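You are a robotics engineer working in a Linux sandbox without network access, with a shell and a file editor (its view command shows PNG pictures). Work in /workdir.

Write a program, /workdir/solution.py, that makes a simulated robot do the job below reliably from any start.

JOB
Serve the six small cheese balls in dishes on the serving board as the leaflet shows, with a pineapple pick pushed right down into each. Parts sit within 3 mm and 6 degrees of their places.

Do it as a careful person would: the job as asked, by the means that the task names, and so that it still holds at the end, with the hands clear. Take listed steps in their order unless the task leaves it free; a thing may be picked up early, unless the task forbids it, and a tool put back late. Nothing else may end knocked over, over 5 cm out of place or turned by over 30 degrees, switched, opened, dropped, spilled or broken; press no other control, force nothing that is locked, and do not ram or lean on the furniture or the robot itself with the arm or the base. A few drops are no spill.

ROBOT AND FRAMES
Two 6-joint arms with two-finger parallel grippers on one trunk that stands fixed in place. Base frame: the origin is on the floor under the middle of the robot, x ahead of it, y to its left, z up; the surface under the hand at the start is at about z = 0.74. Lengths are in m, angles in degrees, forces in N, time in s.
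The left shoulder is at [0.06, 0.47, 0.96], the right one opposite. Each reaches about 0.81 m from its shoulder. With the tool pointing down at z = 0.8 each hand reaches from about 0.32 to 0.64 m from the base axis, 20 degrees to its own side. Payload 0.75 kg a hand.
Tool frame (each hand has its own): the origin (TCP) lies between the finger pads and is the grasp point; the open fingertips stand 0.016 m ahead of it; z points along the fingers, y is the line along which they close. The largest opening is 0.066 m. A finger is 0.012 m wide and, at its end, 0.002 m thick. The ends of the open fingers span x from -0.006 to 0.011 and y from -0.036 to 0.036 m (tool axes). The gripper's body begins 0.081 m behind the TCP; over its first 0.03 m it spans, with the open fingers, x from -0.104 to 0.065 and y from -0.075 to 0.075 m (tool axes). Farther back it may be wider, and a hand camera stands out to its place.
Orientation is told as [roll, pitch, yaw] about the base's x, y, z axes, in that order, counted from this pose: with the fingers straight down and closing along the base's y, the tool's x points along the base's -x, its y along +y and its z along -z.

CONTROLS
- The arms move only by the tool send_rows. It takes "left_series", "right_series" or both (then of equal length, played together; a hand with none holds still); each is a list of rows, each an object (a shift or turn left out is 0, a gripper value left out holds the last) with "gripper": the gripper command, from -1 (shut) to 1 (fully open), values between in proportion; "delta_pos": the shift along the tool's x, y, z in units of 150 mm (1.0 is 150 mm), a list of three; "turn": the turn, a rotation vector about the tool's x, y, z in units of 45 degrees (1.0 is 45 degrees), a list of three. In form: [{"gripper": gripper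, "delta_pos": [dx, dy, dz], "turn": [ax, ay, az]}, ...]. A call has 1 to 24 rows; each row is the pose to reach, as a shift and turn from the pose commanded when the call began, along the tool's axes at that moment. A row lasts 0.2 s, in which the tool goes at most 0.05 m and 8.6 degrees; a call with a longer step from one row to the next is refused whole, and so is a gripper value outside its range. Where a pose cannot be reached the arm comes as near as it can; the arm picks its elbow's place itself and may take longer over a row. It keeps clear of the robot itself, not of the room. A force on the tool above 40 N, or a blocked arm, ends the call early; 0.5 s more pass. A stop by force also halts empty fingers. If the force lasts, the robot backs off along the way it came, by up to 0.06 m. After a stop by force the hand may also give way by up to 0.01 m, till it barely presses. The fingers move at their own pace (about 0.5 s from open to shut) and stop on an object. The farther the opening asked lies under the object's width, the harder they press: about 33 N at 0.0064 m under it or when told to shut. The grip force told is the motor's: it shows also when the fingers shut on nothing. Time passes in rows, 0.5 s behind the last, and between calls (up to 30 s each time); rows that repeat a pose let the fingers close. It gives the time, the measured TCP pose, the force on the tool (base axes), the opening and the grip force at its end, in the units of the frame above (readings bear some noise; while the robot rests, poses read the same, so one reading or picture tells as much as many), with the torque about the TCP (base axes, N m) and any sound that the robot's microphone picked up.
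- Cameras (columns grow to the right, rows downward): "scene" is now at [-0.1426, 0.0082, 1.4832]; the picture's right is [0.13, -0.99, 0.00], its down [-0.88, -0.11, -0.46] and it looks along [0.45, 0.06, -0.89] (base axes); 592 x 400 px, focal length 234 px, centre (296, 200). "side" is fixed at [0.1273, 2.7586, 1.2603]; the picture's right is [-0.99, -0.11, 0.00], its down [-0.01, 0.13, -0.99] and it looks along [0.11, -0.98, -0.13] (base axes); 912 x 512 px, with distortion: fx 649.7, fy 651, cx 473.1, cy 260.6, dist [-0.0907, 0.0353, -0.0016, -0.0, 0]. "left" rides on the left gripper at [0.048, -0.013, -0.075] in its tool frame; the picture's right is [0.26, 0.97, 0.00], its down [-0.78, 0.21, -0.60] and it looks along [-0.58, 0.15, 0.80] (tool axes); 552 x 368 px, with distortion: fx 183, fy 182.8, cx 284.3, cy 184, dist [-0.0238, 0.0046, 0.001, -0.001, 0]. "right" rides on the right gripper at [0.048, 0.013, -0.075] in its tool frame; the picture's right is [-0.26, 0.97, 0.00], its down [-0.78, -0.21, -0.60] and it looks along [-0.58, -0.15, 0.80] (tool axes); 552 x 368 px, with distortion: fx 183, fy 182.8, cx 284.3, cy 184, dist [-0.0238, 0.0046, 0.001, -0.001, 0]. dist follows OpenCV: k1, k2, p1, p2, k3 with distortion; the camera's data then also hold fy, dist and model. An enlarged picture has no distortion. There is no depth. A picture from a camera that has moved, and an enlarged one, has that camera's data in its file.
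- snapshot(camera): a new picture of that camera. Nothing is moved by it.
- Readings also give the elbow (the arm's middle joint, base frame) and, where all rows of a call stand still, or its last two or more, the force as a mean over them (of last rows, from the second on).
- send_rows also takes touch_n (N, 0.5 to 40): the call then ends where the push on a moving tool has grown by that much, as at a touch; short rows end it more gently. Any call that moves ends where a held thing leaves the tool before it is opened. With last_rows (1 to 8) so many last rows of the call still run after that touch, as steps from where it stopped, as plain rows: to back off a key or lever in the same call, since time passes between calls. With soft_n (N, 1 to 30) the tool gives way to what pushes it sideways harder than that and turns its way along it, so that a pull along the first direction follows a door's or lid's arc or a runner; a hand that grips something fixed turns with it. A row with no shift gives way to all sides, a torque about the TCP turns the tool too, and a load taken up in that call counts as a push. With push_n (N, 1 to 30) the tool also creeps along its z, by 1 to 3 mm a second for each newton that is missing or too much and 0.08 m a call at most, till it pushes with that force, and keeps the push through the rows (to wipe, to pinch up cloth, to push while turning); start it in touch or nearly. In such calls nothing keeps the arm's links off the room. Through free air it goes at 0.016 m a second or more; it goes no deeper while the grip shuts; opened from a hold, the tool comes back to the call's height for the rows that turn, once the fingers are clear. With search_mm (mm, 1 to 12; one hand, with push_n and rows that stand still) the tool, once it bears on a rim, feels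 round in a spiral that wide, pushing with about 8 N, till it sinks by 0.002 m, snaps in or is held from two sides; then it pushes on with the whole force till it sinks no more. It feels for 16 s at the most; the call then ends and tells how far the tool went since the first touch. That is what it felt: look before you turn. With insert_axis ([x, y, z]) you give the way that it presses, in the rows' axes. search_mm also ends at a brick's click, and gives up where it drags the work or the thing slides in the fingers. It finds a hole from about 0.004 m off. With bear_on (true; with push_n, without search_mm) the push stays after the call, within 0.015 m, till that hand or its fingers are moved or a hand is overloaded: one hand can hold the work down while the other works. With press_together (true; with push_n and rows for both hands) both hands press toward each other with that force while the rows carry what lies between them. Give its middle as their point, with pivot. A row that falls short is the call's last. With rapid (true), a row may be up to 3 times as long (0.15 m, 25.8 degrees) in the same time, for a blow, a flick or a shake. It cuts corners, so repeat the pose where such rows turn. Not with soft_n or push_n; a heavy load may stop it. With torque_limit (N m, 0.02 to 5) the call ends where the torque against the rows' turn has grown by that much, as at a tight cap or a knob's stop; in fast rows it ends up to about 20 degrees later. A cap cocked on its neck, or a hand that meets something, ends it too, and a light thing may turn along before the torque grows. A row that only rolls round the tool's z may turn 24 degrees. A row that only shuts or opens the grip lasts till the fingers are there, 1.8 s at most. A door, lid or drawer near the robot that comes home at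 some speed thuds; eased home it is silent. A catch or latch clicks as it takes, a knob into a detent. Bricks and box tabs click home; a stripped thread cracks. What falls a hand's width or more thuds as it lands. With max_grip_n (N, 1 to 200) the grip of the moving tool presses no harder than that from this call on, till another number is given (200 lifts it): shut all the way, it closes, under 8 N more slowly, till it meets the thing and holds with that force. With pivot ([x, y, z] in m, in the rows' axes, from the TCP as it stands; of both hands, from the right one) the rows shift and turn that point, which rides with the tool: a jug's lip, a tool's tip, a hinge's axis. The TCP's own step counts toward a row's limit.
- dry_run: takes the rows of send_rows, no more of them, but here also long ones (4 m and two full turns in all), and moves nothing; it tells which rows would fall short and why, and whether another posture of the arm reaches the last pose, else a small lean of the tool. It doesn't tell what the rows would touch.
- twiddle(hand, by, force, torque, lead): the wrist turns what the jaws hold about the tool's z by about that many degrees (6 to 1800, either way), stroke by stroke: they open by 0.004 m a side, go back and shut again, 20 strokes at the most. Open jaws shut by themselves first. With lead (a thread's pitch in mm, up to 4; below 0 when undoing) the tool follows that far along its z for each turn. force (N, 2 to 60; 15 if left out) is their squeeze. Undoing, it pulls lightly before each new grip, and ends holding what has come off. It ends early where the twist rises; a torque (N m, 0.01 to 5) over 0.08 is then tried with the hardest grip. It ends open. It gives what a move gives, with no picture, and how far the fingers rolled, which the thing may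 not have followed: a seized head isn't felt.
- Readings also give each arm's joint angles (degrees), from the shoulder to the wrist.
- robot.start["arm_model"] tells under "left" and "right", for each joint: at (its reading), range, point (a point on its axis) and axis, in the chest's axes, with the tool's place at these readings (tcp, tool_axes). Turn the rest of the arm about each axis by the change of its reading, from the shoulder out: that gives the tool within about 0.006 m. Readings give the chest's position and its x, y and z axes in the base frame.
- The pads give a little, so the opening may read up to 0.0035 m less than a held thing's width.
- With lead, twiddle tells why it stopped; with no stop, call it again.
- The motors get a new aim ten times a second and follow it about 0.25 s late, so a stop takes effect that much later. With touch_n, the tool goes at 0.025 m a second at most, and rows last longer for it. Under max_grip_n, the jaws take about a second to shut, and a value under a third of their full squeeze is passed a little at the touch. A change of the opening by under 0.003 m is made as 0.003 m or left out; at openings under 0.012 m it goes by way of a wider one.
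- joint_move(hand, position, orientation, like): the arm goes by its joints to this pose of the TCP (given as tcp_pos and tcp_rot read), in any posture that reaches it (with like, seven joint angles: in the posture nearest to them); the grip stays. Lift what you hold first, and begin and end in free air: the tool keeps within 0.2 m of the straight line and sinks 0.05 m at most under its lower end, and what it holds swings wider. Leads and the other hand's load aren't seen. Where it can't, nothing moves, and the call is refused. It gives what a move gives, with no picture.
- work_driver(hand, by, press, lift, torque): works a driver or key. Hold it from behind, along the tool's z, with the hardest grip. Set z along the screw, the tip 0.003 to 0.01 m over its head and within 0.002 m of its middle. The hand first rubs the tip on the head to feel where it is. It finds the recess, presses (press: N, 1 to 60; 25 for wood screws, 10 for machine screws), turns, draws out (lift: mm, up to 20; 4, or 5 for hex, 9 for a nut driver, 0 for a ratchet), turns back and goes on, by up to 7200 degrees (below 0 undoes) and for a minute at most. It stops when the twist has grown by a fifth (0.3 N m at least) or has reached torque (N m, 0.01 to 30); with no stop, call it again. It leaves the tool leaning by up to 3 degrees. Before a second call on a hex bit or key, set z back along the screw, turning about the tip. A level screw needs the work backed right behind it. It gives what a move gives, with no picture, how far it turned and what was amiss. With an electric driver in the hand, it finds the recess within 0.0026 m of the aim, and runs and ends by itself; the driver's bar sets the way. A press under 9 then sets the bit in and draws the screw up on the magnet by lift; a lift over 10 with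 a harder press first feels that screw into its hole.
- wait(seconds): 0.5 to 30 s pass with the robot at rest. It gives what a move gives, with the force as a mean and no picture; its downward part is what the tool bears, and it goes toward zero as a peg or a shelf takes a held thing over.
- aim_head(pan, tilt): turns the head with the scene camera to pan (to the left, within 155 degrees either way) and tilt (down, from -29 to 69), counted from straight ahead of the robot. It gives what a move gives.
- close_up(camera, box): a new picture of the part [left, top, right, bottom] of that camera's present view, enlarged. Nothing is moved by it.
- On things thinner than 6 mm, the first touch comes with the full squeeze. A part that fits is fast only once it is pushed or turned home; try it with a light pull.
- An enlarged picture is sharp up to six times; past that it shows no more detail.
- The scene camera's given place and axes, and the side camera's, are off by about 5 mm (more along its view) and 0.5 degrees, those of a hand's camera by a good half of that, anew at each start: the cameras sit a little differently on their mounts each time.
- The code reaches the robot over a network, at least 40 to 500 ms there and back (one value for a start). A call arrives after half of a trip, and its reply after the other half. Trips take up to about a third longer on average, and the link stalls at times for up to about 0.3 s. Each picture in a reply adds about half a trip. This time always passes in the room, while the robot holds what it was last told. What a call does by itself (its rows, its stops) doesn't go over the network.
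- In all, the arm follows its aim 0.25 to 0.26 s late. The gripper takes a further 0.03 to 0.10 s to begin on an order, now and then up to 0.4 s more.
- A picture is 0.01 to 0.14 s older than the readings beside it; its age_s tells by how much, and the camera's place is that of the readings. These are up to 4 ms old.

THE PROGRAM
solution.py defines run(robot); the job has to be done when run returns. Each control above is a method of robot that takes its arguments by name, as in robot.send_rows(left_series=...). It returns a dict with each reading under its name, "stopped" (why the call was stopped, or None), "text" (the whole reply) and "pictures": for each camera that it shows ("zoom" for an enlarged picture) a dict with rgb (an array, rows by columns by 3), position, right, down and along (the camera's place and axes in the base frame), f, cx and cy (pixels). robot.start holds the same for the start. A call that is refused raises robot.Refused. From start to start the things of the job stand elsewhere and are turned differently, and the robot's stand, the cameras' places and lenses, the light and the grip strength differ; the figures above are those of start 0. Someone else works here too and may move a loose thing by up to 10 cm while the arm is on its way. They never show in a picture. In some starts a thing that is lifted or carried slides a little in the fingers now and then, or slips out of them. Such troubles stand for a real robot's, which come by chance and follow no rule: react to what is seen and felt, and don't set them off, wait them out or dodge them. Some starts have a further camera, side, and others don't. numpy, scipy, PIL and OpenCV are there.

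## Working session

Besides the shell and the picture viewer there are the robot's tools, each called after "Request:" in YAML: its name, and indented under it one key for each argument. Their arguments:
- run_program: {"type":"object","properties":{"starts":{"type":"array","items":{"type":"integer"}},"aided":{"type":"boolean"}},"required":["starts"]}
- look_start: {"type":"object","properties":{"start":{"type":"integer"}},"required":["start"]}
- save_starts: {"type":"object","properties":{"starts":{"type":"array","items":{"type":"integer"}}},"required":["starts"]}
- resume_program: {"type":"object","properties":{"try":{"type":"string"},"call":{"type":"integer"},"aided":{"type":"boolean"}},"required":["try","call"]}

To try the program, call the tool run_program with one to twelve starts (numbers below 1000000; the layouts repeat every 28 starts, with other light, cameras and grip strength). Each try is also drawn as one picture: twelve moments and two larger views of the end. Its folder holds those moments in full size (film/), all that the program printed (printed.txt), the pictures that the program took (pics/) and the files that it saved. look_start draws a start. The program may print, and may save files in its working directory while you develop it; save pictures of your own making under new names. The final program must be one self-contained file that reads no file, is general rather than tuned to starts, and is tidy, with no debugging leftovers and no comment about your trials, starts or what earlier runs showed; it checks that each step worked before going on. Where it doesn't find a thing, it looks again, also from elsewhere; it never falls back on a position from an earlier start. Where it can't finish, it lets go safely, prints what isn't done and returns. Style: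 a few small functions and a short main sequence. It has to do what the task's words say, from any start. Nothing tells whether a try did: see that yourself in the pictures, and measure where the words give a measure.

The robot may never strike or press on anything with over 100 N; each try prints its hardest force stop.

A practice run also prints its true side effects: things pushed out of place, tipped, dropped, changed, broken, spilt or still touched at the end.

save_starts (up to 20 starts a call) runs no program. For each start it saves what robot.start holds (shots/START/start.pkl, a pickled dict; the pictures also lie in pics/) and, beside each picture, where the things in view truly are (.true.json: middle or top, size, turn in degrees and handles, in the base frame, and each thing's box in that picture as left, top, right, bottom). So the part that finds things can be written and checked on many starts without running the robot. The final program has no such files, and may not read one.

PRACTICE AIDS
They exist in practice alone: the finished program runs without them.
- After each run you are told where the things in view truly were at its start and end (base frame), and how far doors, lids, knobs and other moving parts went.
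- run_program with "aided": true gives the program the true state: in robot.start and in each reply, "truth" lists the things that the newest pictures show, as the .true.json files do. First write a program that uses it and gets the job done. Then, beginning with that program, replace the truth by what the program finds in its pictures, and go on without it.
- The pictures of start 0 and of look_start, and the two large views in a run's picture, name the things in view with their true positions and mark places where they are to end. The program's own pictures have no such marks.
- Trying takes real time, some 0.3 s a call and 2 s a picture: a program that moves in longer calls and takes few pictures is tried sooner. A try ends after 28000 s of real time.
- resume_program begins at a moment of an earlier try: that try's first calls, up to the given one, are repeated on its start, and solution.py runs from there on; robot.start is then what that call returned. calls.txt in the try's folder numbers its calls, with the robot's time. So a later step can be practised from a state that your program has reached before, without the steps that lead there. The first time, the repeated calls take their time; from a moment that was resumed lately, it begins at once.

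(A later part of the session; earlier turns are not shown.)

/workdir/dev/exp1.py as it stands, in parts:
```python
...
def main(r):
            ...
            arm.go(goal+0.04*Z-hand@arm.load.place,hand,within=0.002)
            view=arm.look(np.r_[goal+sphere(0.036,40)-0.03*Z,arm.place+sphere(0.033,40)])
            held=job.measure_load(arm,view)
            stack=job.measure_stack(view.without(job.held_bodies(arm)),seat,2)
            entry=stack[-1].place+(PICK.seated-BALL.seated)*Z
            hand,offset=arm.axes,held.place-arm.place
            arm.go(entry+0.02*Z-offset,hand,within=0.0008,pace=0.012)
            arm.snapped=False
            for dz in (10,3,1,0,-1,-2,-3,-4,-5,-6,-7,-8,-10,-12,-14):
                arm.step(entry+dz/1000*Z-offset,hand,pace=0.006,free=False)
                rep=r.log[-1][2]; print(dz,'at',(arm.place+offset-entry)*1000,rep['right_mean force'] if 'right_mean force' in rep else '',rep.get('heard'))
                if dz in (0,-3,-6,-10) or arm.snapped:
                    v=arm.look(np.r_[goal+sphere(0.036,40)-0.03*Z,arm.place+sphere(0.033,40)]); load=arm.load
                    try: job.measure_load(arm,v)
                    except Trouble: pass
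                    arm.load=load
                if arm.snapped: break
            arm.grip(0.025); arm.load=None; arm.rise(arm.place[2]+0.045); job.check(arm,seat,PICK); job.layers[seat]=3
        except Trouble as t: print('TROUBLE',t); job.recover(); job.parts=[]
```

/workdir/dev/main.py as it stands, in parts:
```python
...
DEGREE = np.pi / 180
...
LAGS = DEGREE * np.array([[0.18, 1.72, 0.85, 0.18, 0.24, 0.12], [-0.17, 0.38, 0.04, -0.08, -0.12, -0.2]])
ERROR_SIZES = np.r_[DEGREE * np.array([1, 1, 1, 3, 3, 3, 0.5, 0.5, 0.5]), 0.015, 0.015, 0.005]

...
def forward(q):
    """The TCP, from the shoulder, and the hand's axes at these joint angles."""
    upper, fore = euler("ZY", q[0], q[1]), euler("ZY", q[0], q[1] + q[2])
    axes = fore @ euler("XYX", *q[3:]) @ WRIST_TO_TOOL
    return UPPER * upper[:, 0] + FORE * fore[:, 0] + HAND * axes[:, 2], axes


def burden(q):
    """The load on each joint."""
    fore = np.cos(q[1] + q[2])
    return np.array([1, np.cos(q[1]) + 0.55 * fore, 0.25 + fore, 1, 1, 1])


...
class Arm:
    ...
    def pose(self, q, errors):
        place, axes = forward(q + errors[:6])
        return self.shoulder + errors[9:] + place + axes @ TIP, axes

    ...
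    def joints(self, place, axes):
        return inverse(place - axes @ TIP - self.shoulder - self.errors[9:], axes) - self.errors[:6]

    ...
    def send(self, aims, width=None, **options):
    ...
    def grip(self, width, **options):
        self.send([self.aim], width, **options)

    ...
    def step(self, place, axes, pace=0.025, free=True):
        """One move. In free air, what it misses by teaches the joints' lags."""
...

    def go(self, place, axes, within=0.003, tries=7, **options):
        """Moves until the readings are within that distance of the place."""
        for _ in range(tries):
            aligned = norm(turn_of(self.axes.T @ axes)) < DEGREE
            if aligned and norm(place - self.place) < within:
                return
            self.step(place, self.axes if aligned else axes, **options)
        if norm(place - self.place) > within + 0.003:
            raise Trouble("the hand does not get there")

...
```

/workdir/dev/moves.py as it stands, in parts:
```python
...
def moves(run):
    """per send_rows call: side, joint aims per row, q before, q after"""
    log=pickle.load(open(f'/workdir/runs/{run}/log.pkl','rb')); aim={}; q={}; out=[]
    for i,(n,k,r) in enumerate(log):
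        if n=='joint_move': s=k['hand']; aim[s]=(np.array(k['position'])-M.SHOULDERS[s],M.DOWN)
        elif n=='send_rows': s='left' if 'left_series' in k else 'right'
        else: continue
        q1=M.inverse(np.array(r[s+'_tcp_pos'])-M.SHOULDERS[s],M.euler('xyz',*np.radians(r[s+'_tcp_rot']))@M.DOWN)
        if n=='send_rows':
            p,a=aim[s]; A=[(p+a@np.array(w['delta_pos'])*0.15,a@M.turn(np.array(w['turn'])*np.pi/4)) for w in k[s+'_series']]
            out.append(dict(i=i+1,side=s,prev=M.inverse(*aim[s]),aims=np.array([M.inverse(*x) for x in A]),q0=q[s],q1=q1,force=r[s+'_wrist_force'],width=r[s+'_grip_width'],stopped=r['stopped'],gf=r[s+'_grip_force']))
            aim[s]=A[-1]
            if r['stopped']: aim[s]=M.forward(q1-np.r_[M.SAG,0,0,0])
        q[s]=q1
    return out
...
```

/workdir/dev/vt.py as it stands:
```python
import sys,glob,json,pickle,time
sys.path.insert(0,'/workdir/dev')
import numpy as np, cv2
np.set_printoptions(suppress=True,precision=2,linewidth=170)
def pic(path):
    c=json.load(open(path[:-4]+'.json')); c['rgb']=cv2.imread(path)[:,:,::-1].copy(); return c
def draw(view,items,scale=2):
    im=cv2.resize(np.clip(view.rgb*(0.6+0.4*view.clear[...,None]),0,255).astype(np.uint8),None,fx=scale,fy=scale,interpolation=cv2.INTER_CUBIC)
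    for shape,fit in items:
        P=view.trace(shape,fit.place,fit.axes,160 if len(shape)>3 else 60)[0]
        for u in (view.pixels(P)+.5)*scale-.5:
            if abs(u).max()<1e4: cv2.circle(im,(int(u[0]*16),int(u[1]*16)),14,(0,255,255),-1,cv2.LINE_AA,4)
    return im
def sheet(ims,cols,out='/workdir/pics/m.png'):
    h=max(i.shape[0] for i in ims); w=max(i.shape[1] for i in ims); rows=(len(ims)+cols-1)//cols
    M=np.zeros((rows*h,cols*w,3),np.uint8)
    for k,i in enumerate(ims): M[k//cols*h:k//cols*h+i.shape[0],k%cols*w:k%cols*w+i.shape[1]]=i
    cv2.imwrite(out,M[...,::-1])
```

```bash
cd /workdir/dev; python3 - <<'E'
s=open('main.py').read()
def rep(a,b):
    global s
    assert s.count(a)==1,(s.count(a),a); s=s.replace(a,b)
rep('''ERROR_SIZES = ''','''GIVE = DEGREE * np.array([0.25, 0.33, 0.3, 0.6, 0.6, 0.6])  # how far each joint yields to one newton metre
ERROR_SIZES = ''')
rep('''    def go(self, place''','''    def press(self, place, axes, forces):
        """Bears straight down at a pose with these forces in turn; aiming lower would also push sideways."""
        q = self.joints(place, axes)
        sinks = np.array([place[2] - self.pose(q + 1e-4 * unit, self.errors)[0][2] for unit in np.eye(6)]) / 1e-4
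        lags = np.where(sinks > 0, self.lags[1], self.lags[0])
        lags = np.where(np.abs(sinks) > 0.03, lags, self.lags.mean(0)) * burden(q)
        self.send([forward(q - lags + GIVE * sinks * force) for force in forces])

    def go(self, place''')
open('main.py','w').write(s)
s=open('exp1.py').read()
a=s.index('            for dz in'); b=s.index('            arm.grip(0.025)')
s=s[:a]+'''            arm.step(entry+0.001*Z-offset,hand,pace=0.006,free=False)
            print('at',(arm.place+offset-entry)*1000); tips=arm.place; hand=arm.axes
            arm.grip(0.001,max_grip_n=sq)
            for F in (1,2,3,4,5,6,8,10,12,14,16,19,22,25):
                arm.press(tips,hand,[F-0.5,F,F])
                rep=r.log[-1][2]; print(F,'at',(arm.place+offset-entry)*1000,rep['right_wrist_force'],rep['right_ft_torque'],rep['right_grip_force'],rep['right_grip_width'],rep.get('heard'))
                if arm.snapped: break
            arm.press(tips,hand,[F*0.6,F*0.3,0]); print('relaxed',(arm.place+offset-entry)*1000)
            arm.step(arm.place,arm.axes,free=False); print('centred',(arm.place+offset-entry)*1000)
'''+s[b:]
s=s.replace('(5,5,5)','(15,25,40)')
open('exp1.py','w').write(s)
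E
```

```text
(no output)
```

Request:
resume_program:
  try: "014_start2"
  call: 732
  aided: true

```text
start 2: the program ran to its end; ended at 1542 s after 118 calls; force stops 0; side effects: none; picture: runs/016_start2/film.png
truly, at the start (base frame, m): serving board middle [0.45, 0.07, 0.749], turned 0.0 degrees; tasting dish middle [0.286, 0.372, 0.749], turned -61.0 degrees; pecan cheese ball middle [0.327, -0.2, 0.762], turned -91.0 degrees; tasting dish middle [0.288, 0.215, 0.749], turned 163.0 degrees; chive cheese ball middle [0.399, -0.202, 0.762], turned -91.0 degrees; tasting dish middle [0.406, 0.443, 0.749], turned 170.0 degrees; paprika cheese ball middle [0.326, -0.268, 0.762], turned -91.0 degrees; tasting dish middle [0.404, 0.294, 0.749], turned -5.0 degrees; paprika cheese ball middle [0.324, -0.336, 0.762], turned -91.0 degrees; tasting dish middle [0.507, 0.427, 0.749], turned -107.0 degrees; pecan cheese ball middle [0.396, -0.338, 0.762], turned -91.0 degrees; tasting dish middle [0.591, 0.21, 0.749], turned -29.0 degrees; chive cheese ball middle [0.398, -0.27, 0.762], turned -91.0 degrees; pineapple pick middle [0.558, -0.113, 0.775], turned -101.0 degrees; pineapple pick middle [0.549, -0.158, 0.775], turned -101.0 degrees; pineapple pick middle [0.54, -0.202, 0.775], turned -101.0 degrees
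truly, at the end (base frame, m): serving board middle [0.45, 0.07, 0.749], turned 0.0 degrees; tasting dish middle [0.498, 0.109, 0.76], turned -19.0 degrees; pecan cheese ball middle [0.421, 0.108, 0.775], turned -137.0 degrees; tasting dish middle [0.498, 0.032, 0.76], turned -145.0 degrees; chive cheese ball middle [0.419, 0.032, 0.775], turned -44.0 degrees; tasting dish middle [0.421, 0.107, 0.76], turned 78.0 degrees; paprika cheese ball middle [0.497, 0.032, 0.775], turned -25.0 degrees; tasting dish middle [0.42, 0.032, 0.76], turned 18.0 degrees; paprika cheese ball middle [0.344, 0.111, 0.775], turned 8.0 degrees; tasting dish middle [0.343, 0.032, 0.76], turned -128.0 degrees; pecan cheese ball middle [0.34, 0.03, 0.775], turned -133.0 degrees; tasting dish middle [0.343, 0.108, 0.76], turned -91.0 degrees; chive cheese ball middle [0.497, 0.108, 0.775], turned 28.0 degrees; pineapple pick middle [0.34, 0.03, 0.805], turned -90.0 degrees; pineapple pick middle [0.419, 0.032, 0.805], turned 0.0 degrees; pineapple pick middle [0.344, 0.111, 0.805], turned -1.0 degrees
```

```bash
cd /workdir; cut -c1-170 runs/016_start2/out.txt
```

```text
[3 1315s 6s] find_board (array([420.5,  73.9, 758. ]), np.float64(-0.1), 0.9)
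[5 1315s 13s] survey pick(520,-286,768,-15) pick(511,-330,768,-16) pick(529,-243,768,-16) pick(538,-198,768,-11) pick(547,-154,768,-11) pick(557,-110,768,-11)
lean 20.0 [ 29.4  23.9  20.4 143.6 364.9 134.5   4.9   1.1   0.5   0.6   1.4   2.8   5.    7.8  11.6]
   9 grip 30.0 -> 30.7 at [ 558.1 -108.1  825.8] q [ 31. -28.  42.  18.  61. -54.]
   10 cherry q0.83 d[-1.2  0.   0.6] turn[0. 0. 0.] | true [ 558.  -113.   767.5] err [-2.   2.8  1.1] tilt 0 yaw -101.0
   10 cherry+ q0.78 d[ 0.  -0.1  0.1] turn[-0.1 -0.  -0.1] | true [ 558.  -113.   767.5] err [-2.   2.7  1.2] tilt 0 yaw -101.0
   15 go x5 miss [ 0.  -0.1  0.6]
   19 go x4 miss [-0.5 -0.2 -0.4]
   20 grip 1.0 -> 17.5 at [ 556.5 -109.2  765.3] q [ 31. -23.  44.  19.  55. -55.]
   24 board q0.71 d[-0.9  0.7  0.6] turn[ 0.   0.1 -0. ] | true [420.  70. 758.] err [-0.5  4.6  0.6] tilt 0 yaw 0.0
   26 cherry+ q0.60 d[0.3 0.2 0.7] turn[ 0.8  0.1 -0. ] | true [343.   32.  837.5] err [-1.5  5.1  1.3] tilt 1 yaw -90.0
   26 rim q0.95 d[-0.3  0.1 -0.5] turn[ 0.3 -0.  -0. ] | true [343.  32. 769.] err [-1.8  4.8  0.1] tilt 0 yaw -128.0
   26 coat+ q0.79 d[-1.2 -1.   0. ] turn[0. 0. 0.] | true [342.  31. 773.] err [-2.   4.9  0.1] tilt 0 yaw -133.0
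   33 go x7 miss [-0.3 -0.1  1.1]
at [-1.  -0.2  1. ]
   35 grip 1.0 -> 17.3 at [338.6  36.3 796.4] q [ 57. -36.  63.  16.  45. -40.]
1 at [-1.3 -0.6  0.6] [4.9, 8.5, 7.3] [-0.29, 0.09, 0.13] 14.8 0.0173 None
   TEXT 37 heard: snap
2 at [-1.6 -1.2 -0.3] [0.5, 0.8, 8.3] [-0.12, 0.22, 0.03] 15.0 0.0173 snap
relaxed [-1.7 -1.6 -0.2]
centred [-1.6 -1.6  0.1]
   40 grip 25.0 -> 25.3 at [338.6  35.8 795.2] q [ 57. -36.  63.  16.  45. -40.]
   42 rim q0.93 d[-0.7 -0.  -0.8] turn[ 0.3  0.  -0. ] | true [343.  32. 769.] err [-2.2  4.6 -0.2] tilt 0 yaw -128.0
   42 coat+ q0.68 d[-3.3 -0.4 -0. ] turn[0. 0. 0.] | true [340.  30. 773.] err [-2.5  6.3 -0.2] tilt 0 yaw -133.0
   42 cherry+ q0.80 d[ 0.3 -0.2 -1.5] turn[-0.3  0.3  1. ] | true [340.   30.  797.5] err [-2.2  6.1 -0.2] tilt 0 yaw -90.0
[42 1393s 105s] check misfit 1.24 [2, 2, 2, 2, 2, 2]
lean 20.0 [ 29.7  25.6 125.2 251.1 357.1 354.  111.4   1.2   0.5   0.6   1.4   2.8   5.    7.8  11.4]
   47 grip 30.0 -> 30.2 at [ 548.4 -153.6  822. ] q [ 38. -35.  56. -16.  56.  58.]
   48 cherry q0.82 d[ 0.8 -2.9 -0.1] turn[0. 0. 0.] | true [ 549.  -157.   767.5] err [-0.2 -0.5  0.4] tilt 0 yaw -101.0
   48 cherry+ q0.86 d[-0.1  0.3  0.3] turn[ 0.6 -0.1  0.2] | true [ 549.  -157.   767.5] err [-0.3 -0.2  0.6] tilt 0 yaw -101.0
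   55 go x7 miss [-0.4 -0.2  1.1]
   56 go x1 miss [-0.1  0.4  0. ]
   57 grip 1.0 -> 17.5 at [ 550.2 -156.2  764.6] q [ 38. -30.  59. -18.  47.  61.]
   62 board q0.70 d[-0.1 -0.3  0.1] turn[-0.   0.  -0.2] | true [420.  70. 758.] err [-0.5  4.3  0.1] tilt 0 yaw 0.0
   64 cherry+ q0.55 d[ 0.2 -0.6  0.9] turn[1.8 0.1 0. ] | true [421.   32.  837.5] err [-1.7  4.8  1.9] tilt 1 yaw 0.0
   64 rim q0.95 d[-0.3 -0.3 -0.1] turn[ 0.1 -0.  -0. ] | true [421.  32. 769.] err [-2.1  4.   0.1] tilt 0 yaw 18.0
   64 coat+ q0.67 d[-0.6  1.1  0. ] turn[0. 0. 0.] | true [420.  32. 773.] err [-1.7  5.1  0.1] tilt 0 yaw -45.0
   71 go x7 miss [-0.6 -0.5  0.3]
at [0.2 0.  1.1]
   73 grip 1.0 -> 17.0 at [418.5  39.3 795.9] q [ 51. -26.  44.  16.  55. -45.]
   TEXT 74 heard: snap
1 at [-1.1 -0.9 -0.4] [1.6, 2.5, 3.1] [0.23, -0.23, -0.06] 22.6 0.017 snap
relaxed [-1.6 -1.8 -0.2]
centred [-1.2 -0.9  0.1]
   77 grip 25.0 -> 25.0 at [416.9  38.1 794.8] q [ 51. -26.  45.  16.  54. -45.]
   79 rim q0.94 d[-0.5 -0.5 -0.5] turn[ 0.1 -0.1 -0. ] | true [420.  32. 769.] err [-1.3  3.7 -0.3] tilt 0 yaw 18.0
   79 coat+ q0.62 d[-1.3  1.2  0. ] turn[0. 0. 0.] | true [419.  32. 773.] err [-1.6  5.  -0.3] tilt 0 yaw -44.0
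   79 cherry+ q0.74 d[-0.3 -0.1 -0.6] turn[-0.4  0.   1.3] | true [419.   32.  797.5] err [-1.8  4.8  0.6] tilt 0 yaw 0.0
[79 1465s 194s] check misfit 0.73 [3, 2, 2, 2, 2, 2]
lean 25.0 [ 33.2 146.7 367.4 361.9 357.6 354.6 352.7 129.7   0.6   0.6   2.3   2.7   4.9   7.7  11.6]
   84 grip 30.0 -> 30.0 at [ 539.4 -197.5  824.9] q [ 36. -44.  73. -24.  43.  64.]
   85 cherry q0.84 d[ 1.1 -2.   0.4] turn[0. 0. 0.] | true [ 540.  -201.   767.5] err [-0.2  0.5  0.9] tilt 0 yaw -101.0
   85 cherry+ q0.87 d[-0.1  0.3  0.2] turn[ 0.6 -0.3  0.8] | true [ 540.  -201.   767.5] err [-0.3  0.7  1.1] tilt 0 yaw -101.0
   89 go x4 miss [-0.1 -0.1  0.2]
   93 go x4 miss [1.  2.8 1.1]
   94 grip 1.0 -> 17.5 at [ 541.9 -200.   766. ] q [ 36. -37.  74. -28.  37.  67.]
   99 board q0.75 d[0.2 0.3 0.5] turn[ 0.   0.1 -0. ] | true [420.  70. 758.] err [-0.3  4.5  0.5] tilt 0 yaw 0.0
   102 cherry+ q0.57 d[ 0.3  1.1 -2.1] turn[0.2 0.3 0. ] | true [343.  109.  833.5] err [-1.7  6.1  2.2] tilt 1 yaw 0.0
   102 rim q0.94 d[-0.5  0.   0. ] turn[-0.4  0.1  0. ] | true [343. 108. 769.] err [-1.7  5.   0.6] tilt 0 yaw -91.0
   102 coat+ q0.89 d[0.1 1.  0. ] turn[0. 0. 0.] | true [343. 108. 773.] err [-1.5  6.   0.7] tilt 0 yaw 8.0
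   109 go x7 miss [ 0.7 -0.6  1.8]
at [0.9 1.9 0.6]
   111 grip 1.0 -> 16.8 at [342.2 116.4 799.8] q [ 61. -23.  39.  15.  51. -35.]
1 at [1.  1.5 0.3] [-7.5, -11.5, 7.6] [0.18, -0.21, -0.03] 32.4 0.0168 None
   TEXT 113 heard: snap
2 at [ 0.7  2.1 -0.8] [8.7, 14.5, 9.5] [-0.34, 0.12, 0.09] 33.2 0.0168 snap
relaxed [ 0.4  1.2 -0.7]
centred [1.4 2.3 2.1]
   116 grip 25.0 -> 24.8 at [342.8 117.3 801.1] q [ 61. -23.  39.  15.  51. -35.]
   118 rim q0.95 d[-0.3  0.2 -0.1] turn[-0.7  0.1 -0. ] | true [343. 108. 769.] err [-1.4  5.1  0.5] tilt 0 yaw -91.0
   118 coat+ q0.81 d[0.6 3.4 0.1] turn[0. 0. 0.] | true [344. 111. 773.] err [-1.7  5.5  0.5] tilt 0 yaw 8.0
   118 cherry+ q0.82 d[-0.2 -0.1 -1. ] turn[-0.3  0.3  0.5] | true [344.  111.  797.5] err [-2.   5.4  1. ] tilt 0 yaw -1.0
[118 1542s 291s] check misfit 1.14 [3, 2, 3, 2, 2, 2]
END calls 118 sim 1542.0 real 291
```

```bash
cd /workdir/dev; cat > moves2.py <<'E'
from moves import *
import main as N
D=np.degrees
for m in moves(sys.argv[1]):
    if int(sys.argv[2])<=m['i']<=int(sys.argv[3]) and len(m['aims'])>=5:
        A=m['aims']; way=np.sign(np.round(D(A[-2]-A[-1]),2)).astype(int)
        tgt=A[-1]+N.LAGS.mean(0)*N.burden(A[-1]); p1,p0=M.forward(m['q1']),M.forward(tgt)
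        d=(p1[0]+p1[1]@N.TIP-p0[0]-p0[1]@N.TIP)*1000; c,s=np.cos(tgt[0]),np.sin(tgt[0])
        print(m['i'],len(A),D(m['q1'][1:3]).round(),way,'want',D(tgt-m['q0']).round(1),'miss',D(m['q1']-tgt).round(2),'rtz',np.array([c*d[0]+s*d[1],c*d[1]-s*d[0],d[2]]).round(1))
E
sed -i "s/log=pickle.load(open(f'\/workdir\/runs\/{run}\/log.pkl','rb')); aim={}; q={}; out=\[\]/log=pickle.load(open(f'\/workdir\/runs\/{run}\/log.pkl','rb')); aim={}; q={}; out=[]/" moves.py; python3 moves2.py 016_start2 10 112
```

```text
11 5 [-28.  44.] [-1  1  1  1 -1 -1] want [ 0.   0.4  1.5  0.2 -1.8 -0.5] miss [-0.06 -0.23 -0.04 -0.01  0.07 -0.33] rtz [ 0.6 -0.7  2.7]
12 5 [-28.  44.] [ 1  0  1  0 -1  0] want [ 0.1  0.1  0.4  0.1 -0.5 -0. ] miss [-0.08  0.01 -0.11 -0.14  0.1   0.  ] rtz [ 0.2 -1.2  0.3]
13 5 [-28.  43.] [ 1 -1 -1  0  0  1] want [ 0.1  0.   0.   0.  -0.   0.2] miss [-0.06 -0.06 -0.76 -0.08  0.15 -0.06] rtz [ 3.4 -0.8  5. ]
14 5 [-28.  44.] [-1  1  1  1  1  1] want [-0.1  0.2  0.7  0.6  0.1  0.3] miss [-0.01 -0.04  0.27 -0.3   0.04  0.1 ] rtz [-1.5 -1.  -1.5]
15 5 [-28.  43.] [ 1  1 -1 -1  1  1] want [ 0.1  0.4 -1.2 -0.1  0.8  0.4] miss [ 0.01 -0.21  0.06 -0.21 -0.    0.09] rtz [ 0.2 -0.6  1.7]
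16 11 [-23.  45.] [ 0  1  1  1 -1 -1] want [ 0.   4.6  1.5  1.2 -5.7 -2. ] miss [ 0.04 -0.1  -0.02 -0.33  0.18  0.24] rtz [-0.4 -0.4  0.8]
17 5 [-23.  44.] [ 0  1 -1  0  1  0] want [ 0.   0.2 -0.3  0.1  0.1  0. ] miss [-0.04 -0.1  -0.4  -0.25  0.6   0.07] rtz [ 0.3 -0.8  2.7]
18 5 [-23.  44.] [ 1  1  1  0 -1  0] want [ 0.   0.2  0.2  0.2 -0.3 -0.1] miss [-0.04 -0.22  0.21 -0.11 -0.03 -0.07] rtz [-0.3 -0.8  1.1]
19 5 [-23.  44.] [ 1  1 -1  0  1  1] want [ 0.   0.3 -0.3  0.1  0.1  0. ] miss [-0.04 -0.3   0.37 -0.01 -0.16 -0.11] rtz [-0.4 -0.6  1.2]
21 8 [-26.  43.] [ 0 -1 -1 -1  1  1] want [ 0.  -2.8 -0.8 -0.5  3.5  1.2] miss [-0.03 -0.4   0.03 -0.06  0.05 -0.27] rtz [ 0.8 -0.4  4. ]
22 12 [-31.  37.] [ 1 -1 -1 -1  1  1] want [ 0.  -4.4 -5.7 -1.2  9.8  3.1] miss [ 0.07 -0.02 -0.36 -0.29  0.14  0.  ] rtz [ 0.9 -0.2  2. ]
23 20 [-42.  59.] [ 1 -1  1 -1 -1  1] want [ 26.  -11.3  20.9  -2.2 -13.   13.4] miss [ 0.08 -0.26  0.26 -0.3  -0.01  0.25] rtz [-1.  -0.1  0.8]
25 7 [-39.  61.] [ 0  1  1  1 -1 -1] want [ 0.1  3.4  2.2  0.9 -5.3 -1.3] miss [-0.07 -0.17  0.18 -0.17 -0.09  0.02] rtz [-0.3 -1.2  0.7]
27 7 [-37.  62.] [ 1  1  1  1 -1 -1] want [ 0.2  1.6  1.3  0.6 -2.7 -0.6] miss [ 0.02 -0.06 -0.04 -0.    0.08 -0.12] rtz [0.1 0.2 0.8]
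28 5 [-37.  62.] [-1 -1  0  0  0  0] want [-0.1  0.1  0.   0.2  0.  -0.1] miss [-0.1  -0.02 -0.24 -0.14  0.21 -0.09] rtz [ 0.7 -1.3  1.3]
29 5 [-37.  62.] [ 1 -1  1  0 -1  0] want [ 0.1 -0.   0.2  0.1 -0.2  0.1] miss [-0.11 -0.04 -0.27 -0.09  0.21 -0.1 ] rtz [ 1.  -1.2  1.7]
30 5 [-37.  62.] [ 1 -1  1  0 -1  0] want [ 0.1 -0.   0.5  0.2 -0.4  0. ] miss [-0.11 -0.09 -0.28 -0.16 -0.06  0.06] rtz [ 2.1 -1.6  2.5]
31 5 [-38.  63.] [ 1 -1  1  0 -1  0] want [ 0.1 -0.1  0.8  0.2 -0.6 -0. ] miss [-0.05 -0.02 -0.42 -0.09 -0.02  0.07] rtz [ 2.6 -0.8  2.7]
32 5 [-38.  63.] [ 0 -1  1  1 -1 -1] want [ 0.  -0.2  0.9  0.3 -0.5 -0.2] miss [-0.05  0.19 -0.29 -0.12  0.02  0.02] rtz [ 1.1 -0.9 -0.3]
33 5 [-38.  63.] [ 0 -1  0  0  1  0] want [ 0.  -0.2  0.2  0.1  0.2  0.1] miss [-0.03 -0.2  -0.03 -0.11 -0.04 -0.19] rtz [ 0.8 -0.6  2.2]
34 10 [-36.  63.] [ 1  1 -1  0 -1 -1] want [ 0.1  2.4 -0.2  0.1 -1.2 -0.3] miss [-0.02 -0.18  0.06  0.05 -0.09 -0.19] rtz [ 0.5 -0.2  1.6]
39 5 [-36.  63.] [0 0 0 0 0 0] want [ 0.   0.1  0.2  0.1 -0.  -0. ] miss [-0.06 -0.08 -0.22 -0.16  0.06  0.01] rtz [ 1.3 -0.9  1.9]
41 9 [-40.  61.] [ 0 -1 -1 -1  1  1] want [ 0.  -4.  -1.7 -1.1  5.7  1.8] miss [-0.05 -0.16 -0.2  -0.35 -0.02  0.16] rtz [ 1.5 -1.5  2.7]
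43 8 [-43.  59.] [ 0 -1 -1 -1  1  1] want [ 0.2 -2.2 -2.5 -0.7  4.9  1.5] miss [-0.15 -0.56  0.21 -0.12  0.01 -0.12] rtz [-0.2 -1.9  4.3]
44 24 [-41.  56.] [ 1 -1  1  1 -1 -1] want [-16.9   2.9  -3.7 -24.9   5.4  79.9] miss [-0.01 -0.97  0.62  0.37 -0.33 -0.51] rtz [-0.5  1.2  6.1]
45 10 [-39.  53.] [-1  1 -1 -1  1  1] want [-2.4  1.8 -2.6 -4.2  1.  13.1] miss [ 0.01  0.12 -0.66 -0.14  0.74  0.2 ] rtz [ 0.3 -0.7  2.3]
46 8 [-35.  56.] [-1  1  1 -1 -1  1] want [-0.   3.8  3.5 -1.  -6.8  2.3] miss [ 0.01  0.24 -0.47 -0.05  0.19 -0.  ] rtz [ 1.3 -0.1  0.2]
49 5 [-34.  57.] [-1  1  1 -1 -1  0] want [-0.4  0.4  1.1 -0.1 -1.4 -0. ] miss [-0.02  0.   -0.34  0.01  0.29  0.13] rtz [ 0.8 -0.4  1.7]
50 5 [-35.  58.] [ 1 -1  1 -1 -1  0] want [ 0.1 -0.5  1.5 -0.5 -1.6 -0.1] miss [ 0.14  0.21 -0.49 -0.06  0.21  0.37] rtz [1.6 1.1 0.6]
51 5 [-35.  58.] [-1 -1  1  0  0 -1] want [-0.2 -0.2  0.5  0.2 -0.2 -0.3] miss [ 0.06 -0.06  0.12  0.25 -0.34 -0.14] rtz [ 0.6  1.5 -0.1]
52 5 [-35.  57.] [-1  0 -1  1  1 -1] want [-0.2 -0.  -0.   0.2  0.1 -0.3] miss [-0.05  0.12 -0.86  0.35  0.42 -0.25] rtz [2.8 0.3 3.2]
53 5 [-35.  58.] [-1 -1  1 -1 -1  1] want [-0.1 -0.3  1.2 -0.1 -0.8  0.2] miss [-0.12 -0.08  0.03  0.1  -0.05 -0.29] rtz [ 0.1 -0.9  0.6]
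54 5 [-35.  58.] [ 1  1 -1  0  1  0] want [ 0.1  0.1 -0.2  0.   0.2  0.1] miss [-0.08 -0.07 -0.07  0.14  0.19 -0.01] rtz [-0.2 -0.5  0.8]
55 5 [-35.  58.] [ 1  1 -1 -1  1  1] want [ 0.4  0.3 -0.3 -1.2  0.3  0.7] miss [-0.1  -0.29  0.05  0.22  0.06  0.01] rtz [ 0.1 -0.4  2.5]
56 11 [-30.  59.] [-1  1  1 -1 -1  1] want [ 0.   5.2  1.1 -1.6 -5.9  2.6] miss [ 0.02 -0.14 -0.02 -0.1  -0.01  0.26] rtz [ 0.7 -0.1  1.7]
58 8 [-33.  58.] [ 0 -1 -1  1  1 -1] want [ 0.  -3.2 -0.4  1.   3.5 -1.6] miss [ 0.    0.24 -0.49  0.04  0.32  0.08] rtz [ 1.  -0.1  0.1]
59 12 [-40.  54.] [-1 -1 -1  1  1 -1] want [ 0.  -6.1 -4.4  2.  10.  -3.8] miss [ 0.12 -0.26  0.03 -0.09 -0.02  0.03] rtz [0.4 0.9 2.5]
60 24 [-33.  41.] [-1 -1  1 -1 -1  1] want [ 11.1   7.7 -13.1  26.2   4.5 -84.8] miss [-0.07 -1.2   0.71 -0.21 -0.24  0.14] rtz [-0.4 -1.5  8.6]
61 10 [-30.  37.] [ 1  1 -1  1  1 -1] want [  1.5   2.5  -3.8   4.2   0.8 -13.6] miss [-0.09  0.29 -0.64 -0.27  0.3   0.11] rtz [ 1.2 -1.8  0.3]
63 7 [-29.  41.] [ 1  1  1  1 -1 -1] want [ 0.3  1.7  4.6  0.4 -6.  -1.2] miss [ 0.03  0.06 -0.19 -0.2  -0.09  0.17] rtz [ 1.  -0.4  0.4]
65 7 [-27.  42.] [ 1  1  1  1 -1 -1] want [ 0.2  1.4  1.4  0.2 -2.6 -0.4] miss [ 0.09 -0.08 -0.44 -0.33  0.32  0.4 ] rtz [1.1 0.1 3. ]
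66 5 [-27.  42.] [-1  1  1  0 -1 -1] want [-0.   0.   0.6  0.2 -0.5 -0.3] miss [ 0.02  0.52 -1.02 -0.24  0.71  0.23] rtz [ 1.1 -0.2 -0.3]
67 5 [-27.  41.] [ 0 -1  0  0  1  0] want [-0.  -0.3  0.4  0.1 -0.1 -0.1] miss [-0.    0.31 -1.12 -0.36  0.64  0.28] rtz [ 2.3 -0.8  2.6]
68 5 [-27.  41.] [ 1 -1  1  0 -1  0] want [ 0.1 -0.5  1.3  0.2 -0.9 -0.2] miss [ 0.06  0.49 -1.13 -0.37  0.72  0.39] rtz [ 1.6 -0.2  0.6]
69 5 [-27.  43.] [ 0 -1  1  0 -1  0] want [-0.  -0.6  1.2  0.2 -0.8 -0.2] miss [ 0.02 -0.01  0.02 -0.17  0.11 -0.17] rtz [-0.5 -0.2 -0.2]
70 5 [-27.  42.] [ 0  1 -1  0  1  0] want [-0.   0.   0.   0.1 -0.2 -0.1] miss [-0.02  0.01 -0.36 -0.04  0.44 -0.  ] rtz [ 0.2 -0.1  1.6]
71 5 [-27.  42.] [ 0  1  1  0 -1  0] want [-0.  -0.   0.5  0.2 -0.6 -0.2] miss [ 0.03  0.02 -0.24 -0.15  0.46 -0.03] rtz [-0.6  0.1  0.7]
72 9 [-26.  44.] [-1  1  1  1 -1 -1] want [-0.2  1.5  1.2  1.1 -2.9 -0.7] miss [-0.03 -0.1   0.09  0.07 -0.1  -0.07] rtz [ 0.2 -0.2  0.7]
76 5 [-26.  45.] [0 0 0 0 0 0] want [-0.  -0.1  0.3  0.1 -0.4 -0.1] miss [ 0.02 -0.06  0.02  0.06 -0.26 -0.2 ] rtz [1.  0.2 0.8]
78 9 [-30.  43.] [ 0 -1 -1 -1  1  1] want [-0.  -3.5 -2.  -0.7  5.2  1.5] miss [ 0.    0.24 -0.18 -0.2  -0.21  0.13] rtz [ 1.1 -0.7 -1.4]
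80 8 [-31.  39.] [ 0 -1 -1 -1  1  1] want [ 0.1 -2.  -3.4 -0.7  5.3  1.4] miss [-0.06  0.18 -0.34 -0.15  0.01  0.19] rtz [ 1.2 -1.1  0.1]
81 24 [-47.  67.] [ 1  1 -1  1  1 -1] want [-12.3 -16.3  29.2 -31.1 -12.3  88.1] miss [ 0.06  1.08 -0.98  0.33  0.31 -0.39] rtz [ 2.6  1.4 -5. ]
82 10 [-48.  70.] [-1 -1  1 -1 -1  1] want [-2.4 -1.3  3.3 -5.1 -2.  14.3] miss [ 0.09 -0.08 -0.08  0.1  -0.2   0.21] rtz [1.3 1.3 1.3]
83 8 [-44.  73.] [-1  1  1 -1 -1  1] want [-0.2  4.3  3.3 -2.6 -7.   3.7] miss [ 0.17 -0.06 -0.07  0.1   0.05 -0.24] rtz [0.5 1.8 0.9]
86 5 [-43.  74.] [-1  1  1 -1 -1  1] want [-0.5  0.9  0.7 -0.4 -1.6  0.2] miss [-0.06 -0.3   0.24  0.1  -0.25  0.06] rtz [ 0.  -0.   1.6]
87 5 [-43.  74.] [ 1  1 -1 -1  1 -1] want [ 0.2  0.6 -0.8 -0.2  1.  -0.8] miss [-0.02 -0.12  0.21  0.28 -0.07 -0.41] rtz [-0.9  0.6 -0.2]
88 5 [-42.  73.] [-1  1 -1  1  1 -1] want [-0.1  0.2 -0.5  0.2  0.3 -0.3] miss [-0.07  0.2  -0.33  0.18  0.09  0.08] rtz [ 1.  -0.4 -0.3]
89 5 [-43.  73.] [ 1 -1  1  0  0  0] want [ 0.1 -0.2  0.3 -0.1  0.   0. ] miss [-0.01 -0.13  0.13 -0.01 -0.22 -0.01] rtz [0.3 0.1 0.7]
90 11 [-37.  74.] [-1  1  1 -1 -1  1] want [-0.   5.6  0.8 -3.4 -5.7  4.4] miss [ 0.02 -0.18  0.13 -0.07  0.1  -0.04] rtz [-0.5 -0.1  1.1]
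91 5 [-37.  74.] [ 1  1 -1  0  0  0] want [ 0.   0.3 -0.2 -0.  -0.  -0. ] miss [ 0.09 -0.23  0.17  0.5  -0.13 -0.28] rtz [-0.1  2.   1.1]
92 5 [-37.  74.] [-1  1 -1  0  0 -1] want [-0.3  0.2 -0.1  0.  -0.1 -0.3] miss [ 0.27 -0.06 -0.17 -0.12  0.29  0.22] rtz [0.7 1.9 1.4]
93 5 [-37.  74.] [-1 -1  1  0 -1  0] want [-0.3  0.1  0.2 -0.1 -0.3 -0.1] miss [ 0.2  -0.07 -0.26  0.08 -0.17  0.24] rtz [2.7 2.4 2.1]
95 8 [-41.  74.] [-1 -1 -1  1  1 -1] want [-0.1 -3.6 -0.3  2.2  3.6 -3. ] miss [-0.07  0.08 -0.14  0.5  -0.24 -0.28] rtz [ 1.1  0.7 -0.2]
96 12 [-48.  70.] [-1 -1 -1  1  1 -1] want [-0.1 -7.2 -3.5  4.1  9.9 -6.1] miss [ 0.04 -0.11  0.19  0.22  0.04 -0.13] rtz [-1.1  0.9 -0.4]
97 24 [-34.  45.] [-1 -1  1 -1 -1  1] want [ 22.2  14.8 -26.4  30.7   8.5 -78.6] miss [-0.03 -1.34  0.76 -0.42 -0.07  0.52] rtz [-1.2 -1.7  9.6]
98 10 [-29.  35.] [ 1  1 -1  1  1 -1] want [  2.6   5.5  -9.    5.1   1.3 -12.9] miss [ 0.01  0.19 -0.52  0.04  0.42 -0.14] rtz [0.3 0.4 0.8]
100 7 [-27.  39.] [ 0  1  1  1 -1 -1] want [ 0.1  2.3  3.3  0.4 -5.4 -1.3] miss [-0.03 -0.7   0.59 -0.15  0.04 -0.01] rtz [-1.3 -0.8  3.8]
101 5 [-26.  38.] [ 1  1 -1  0  0  1] want [ 0.1  0.8 -0.7 -0.1 -0.1  0.3] miss [ 0.11 -0.01 -0.03 -0.07 -0.01  0.15] rtz [0.1 1.  0.3]
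103 7 [-25.  39.] [-1  1  1  1 -1 -1] want [ 0.   1.2  1.   0.1 -2.  -0.5] miss [-0.02  0.01 -0.2  -0.01  0.29  0.08] rtz [-0.1 -0.1  0.8]
104 5 [-25.  39.] [ 1  1 -1  0  0  1] want [ 0.1  0.1 -0.1 -0.1 -0.   0.1] miss [-0.04 -0.03 -0.09 -0.04  0.17  0.07] rtz [-0.1 -0.5  0.7]
105 5 [-25.  38.] [ 1  0 -1  0  0  1] want [ 0.1  0.1 -0.  -0.1 -0.   0.1] miss [-0.07 -0.15 -0.49  0.04  0.29 -0.04] rtz [ 1.7 -0.6  4.6]
106 5 [-25.  39.] [ 1 -1  1  1 -1 -1] want [ 0.1 -0.2  1.3  0.1 -1.  -0.1] miss [-0.08  0.16 -1.08  0.    0.34  0.17] rtz [ 3.6 -0.7  4.8]
107 5 [-26.  41.] [ 1 -1  1  1 -1 -1] want [ 0.1 -0.6  2.1  0.1 -1.4 -0.3] miss [-0.08  0.16  0.5   0.05 -0.23 -0.06] rtz [-1.9 -0.9 -4.7]
108 5 [-26.  41.] [ 1  1 -1 -1  1  1] want [ 0.1  0.2 -1.6 -0.3  1.3  0.5] miss [ 0.11 -0.17  0.86 -0.19 -0.18 -0.12] rtz [-3.1  0.5 -3.6]
109 5 [-25.  39.] [-1  1 -1 -1  1  1] want [-0.1  0.8 -2.2 -0.2  1.4  0.3] miss [-0.05 -0.36  0.28 -0.11 -0.15 -0.05] rtz [ 0.1 -0.9  2.4]
110 10 [-23.  39.] [-1  1  1  1 -1 -1] want [-0.1  1.5  1.5  1.3 -3.1 -1.5] miss [-0.    0.48 -1.07 -0.07  0.42  0.27] rtz [2.4 0.  0.9]
```

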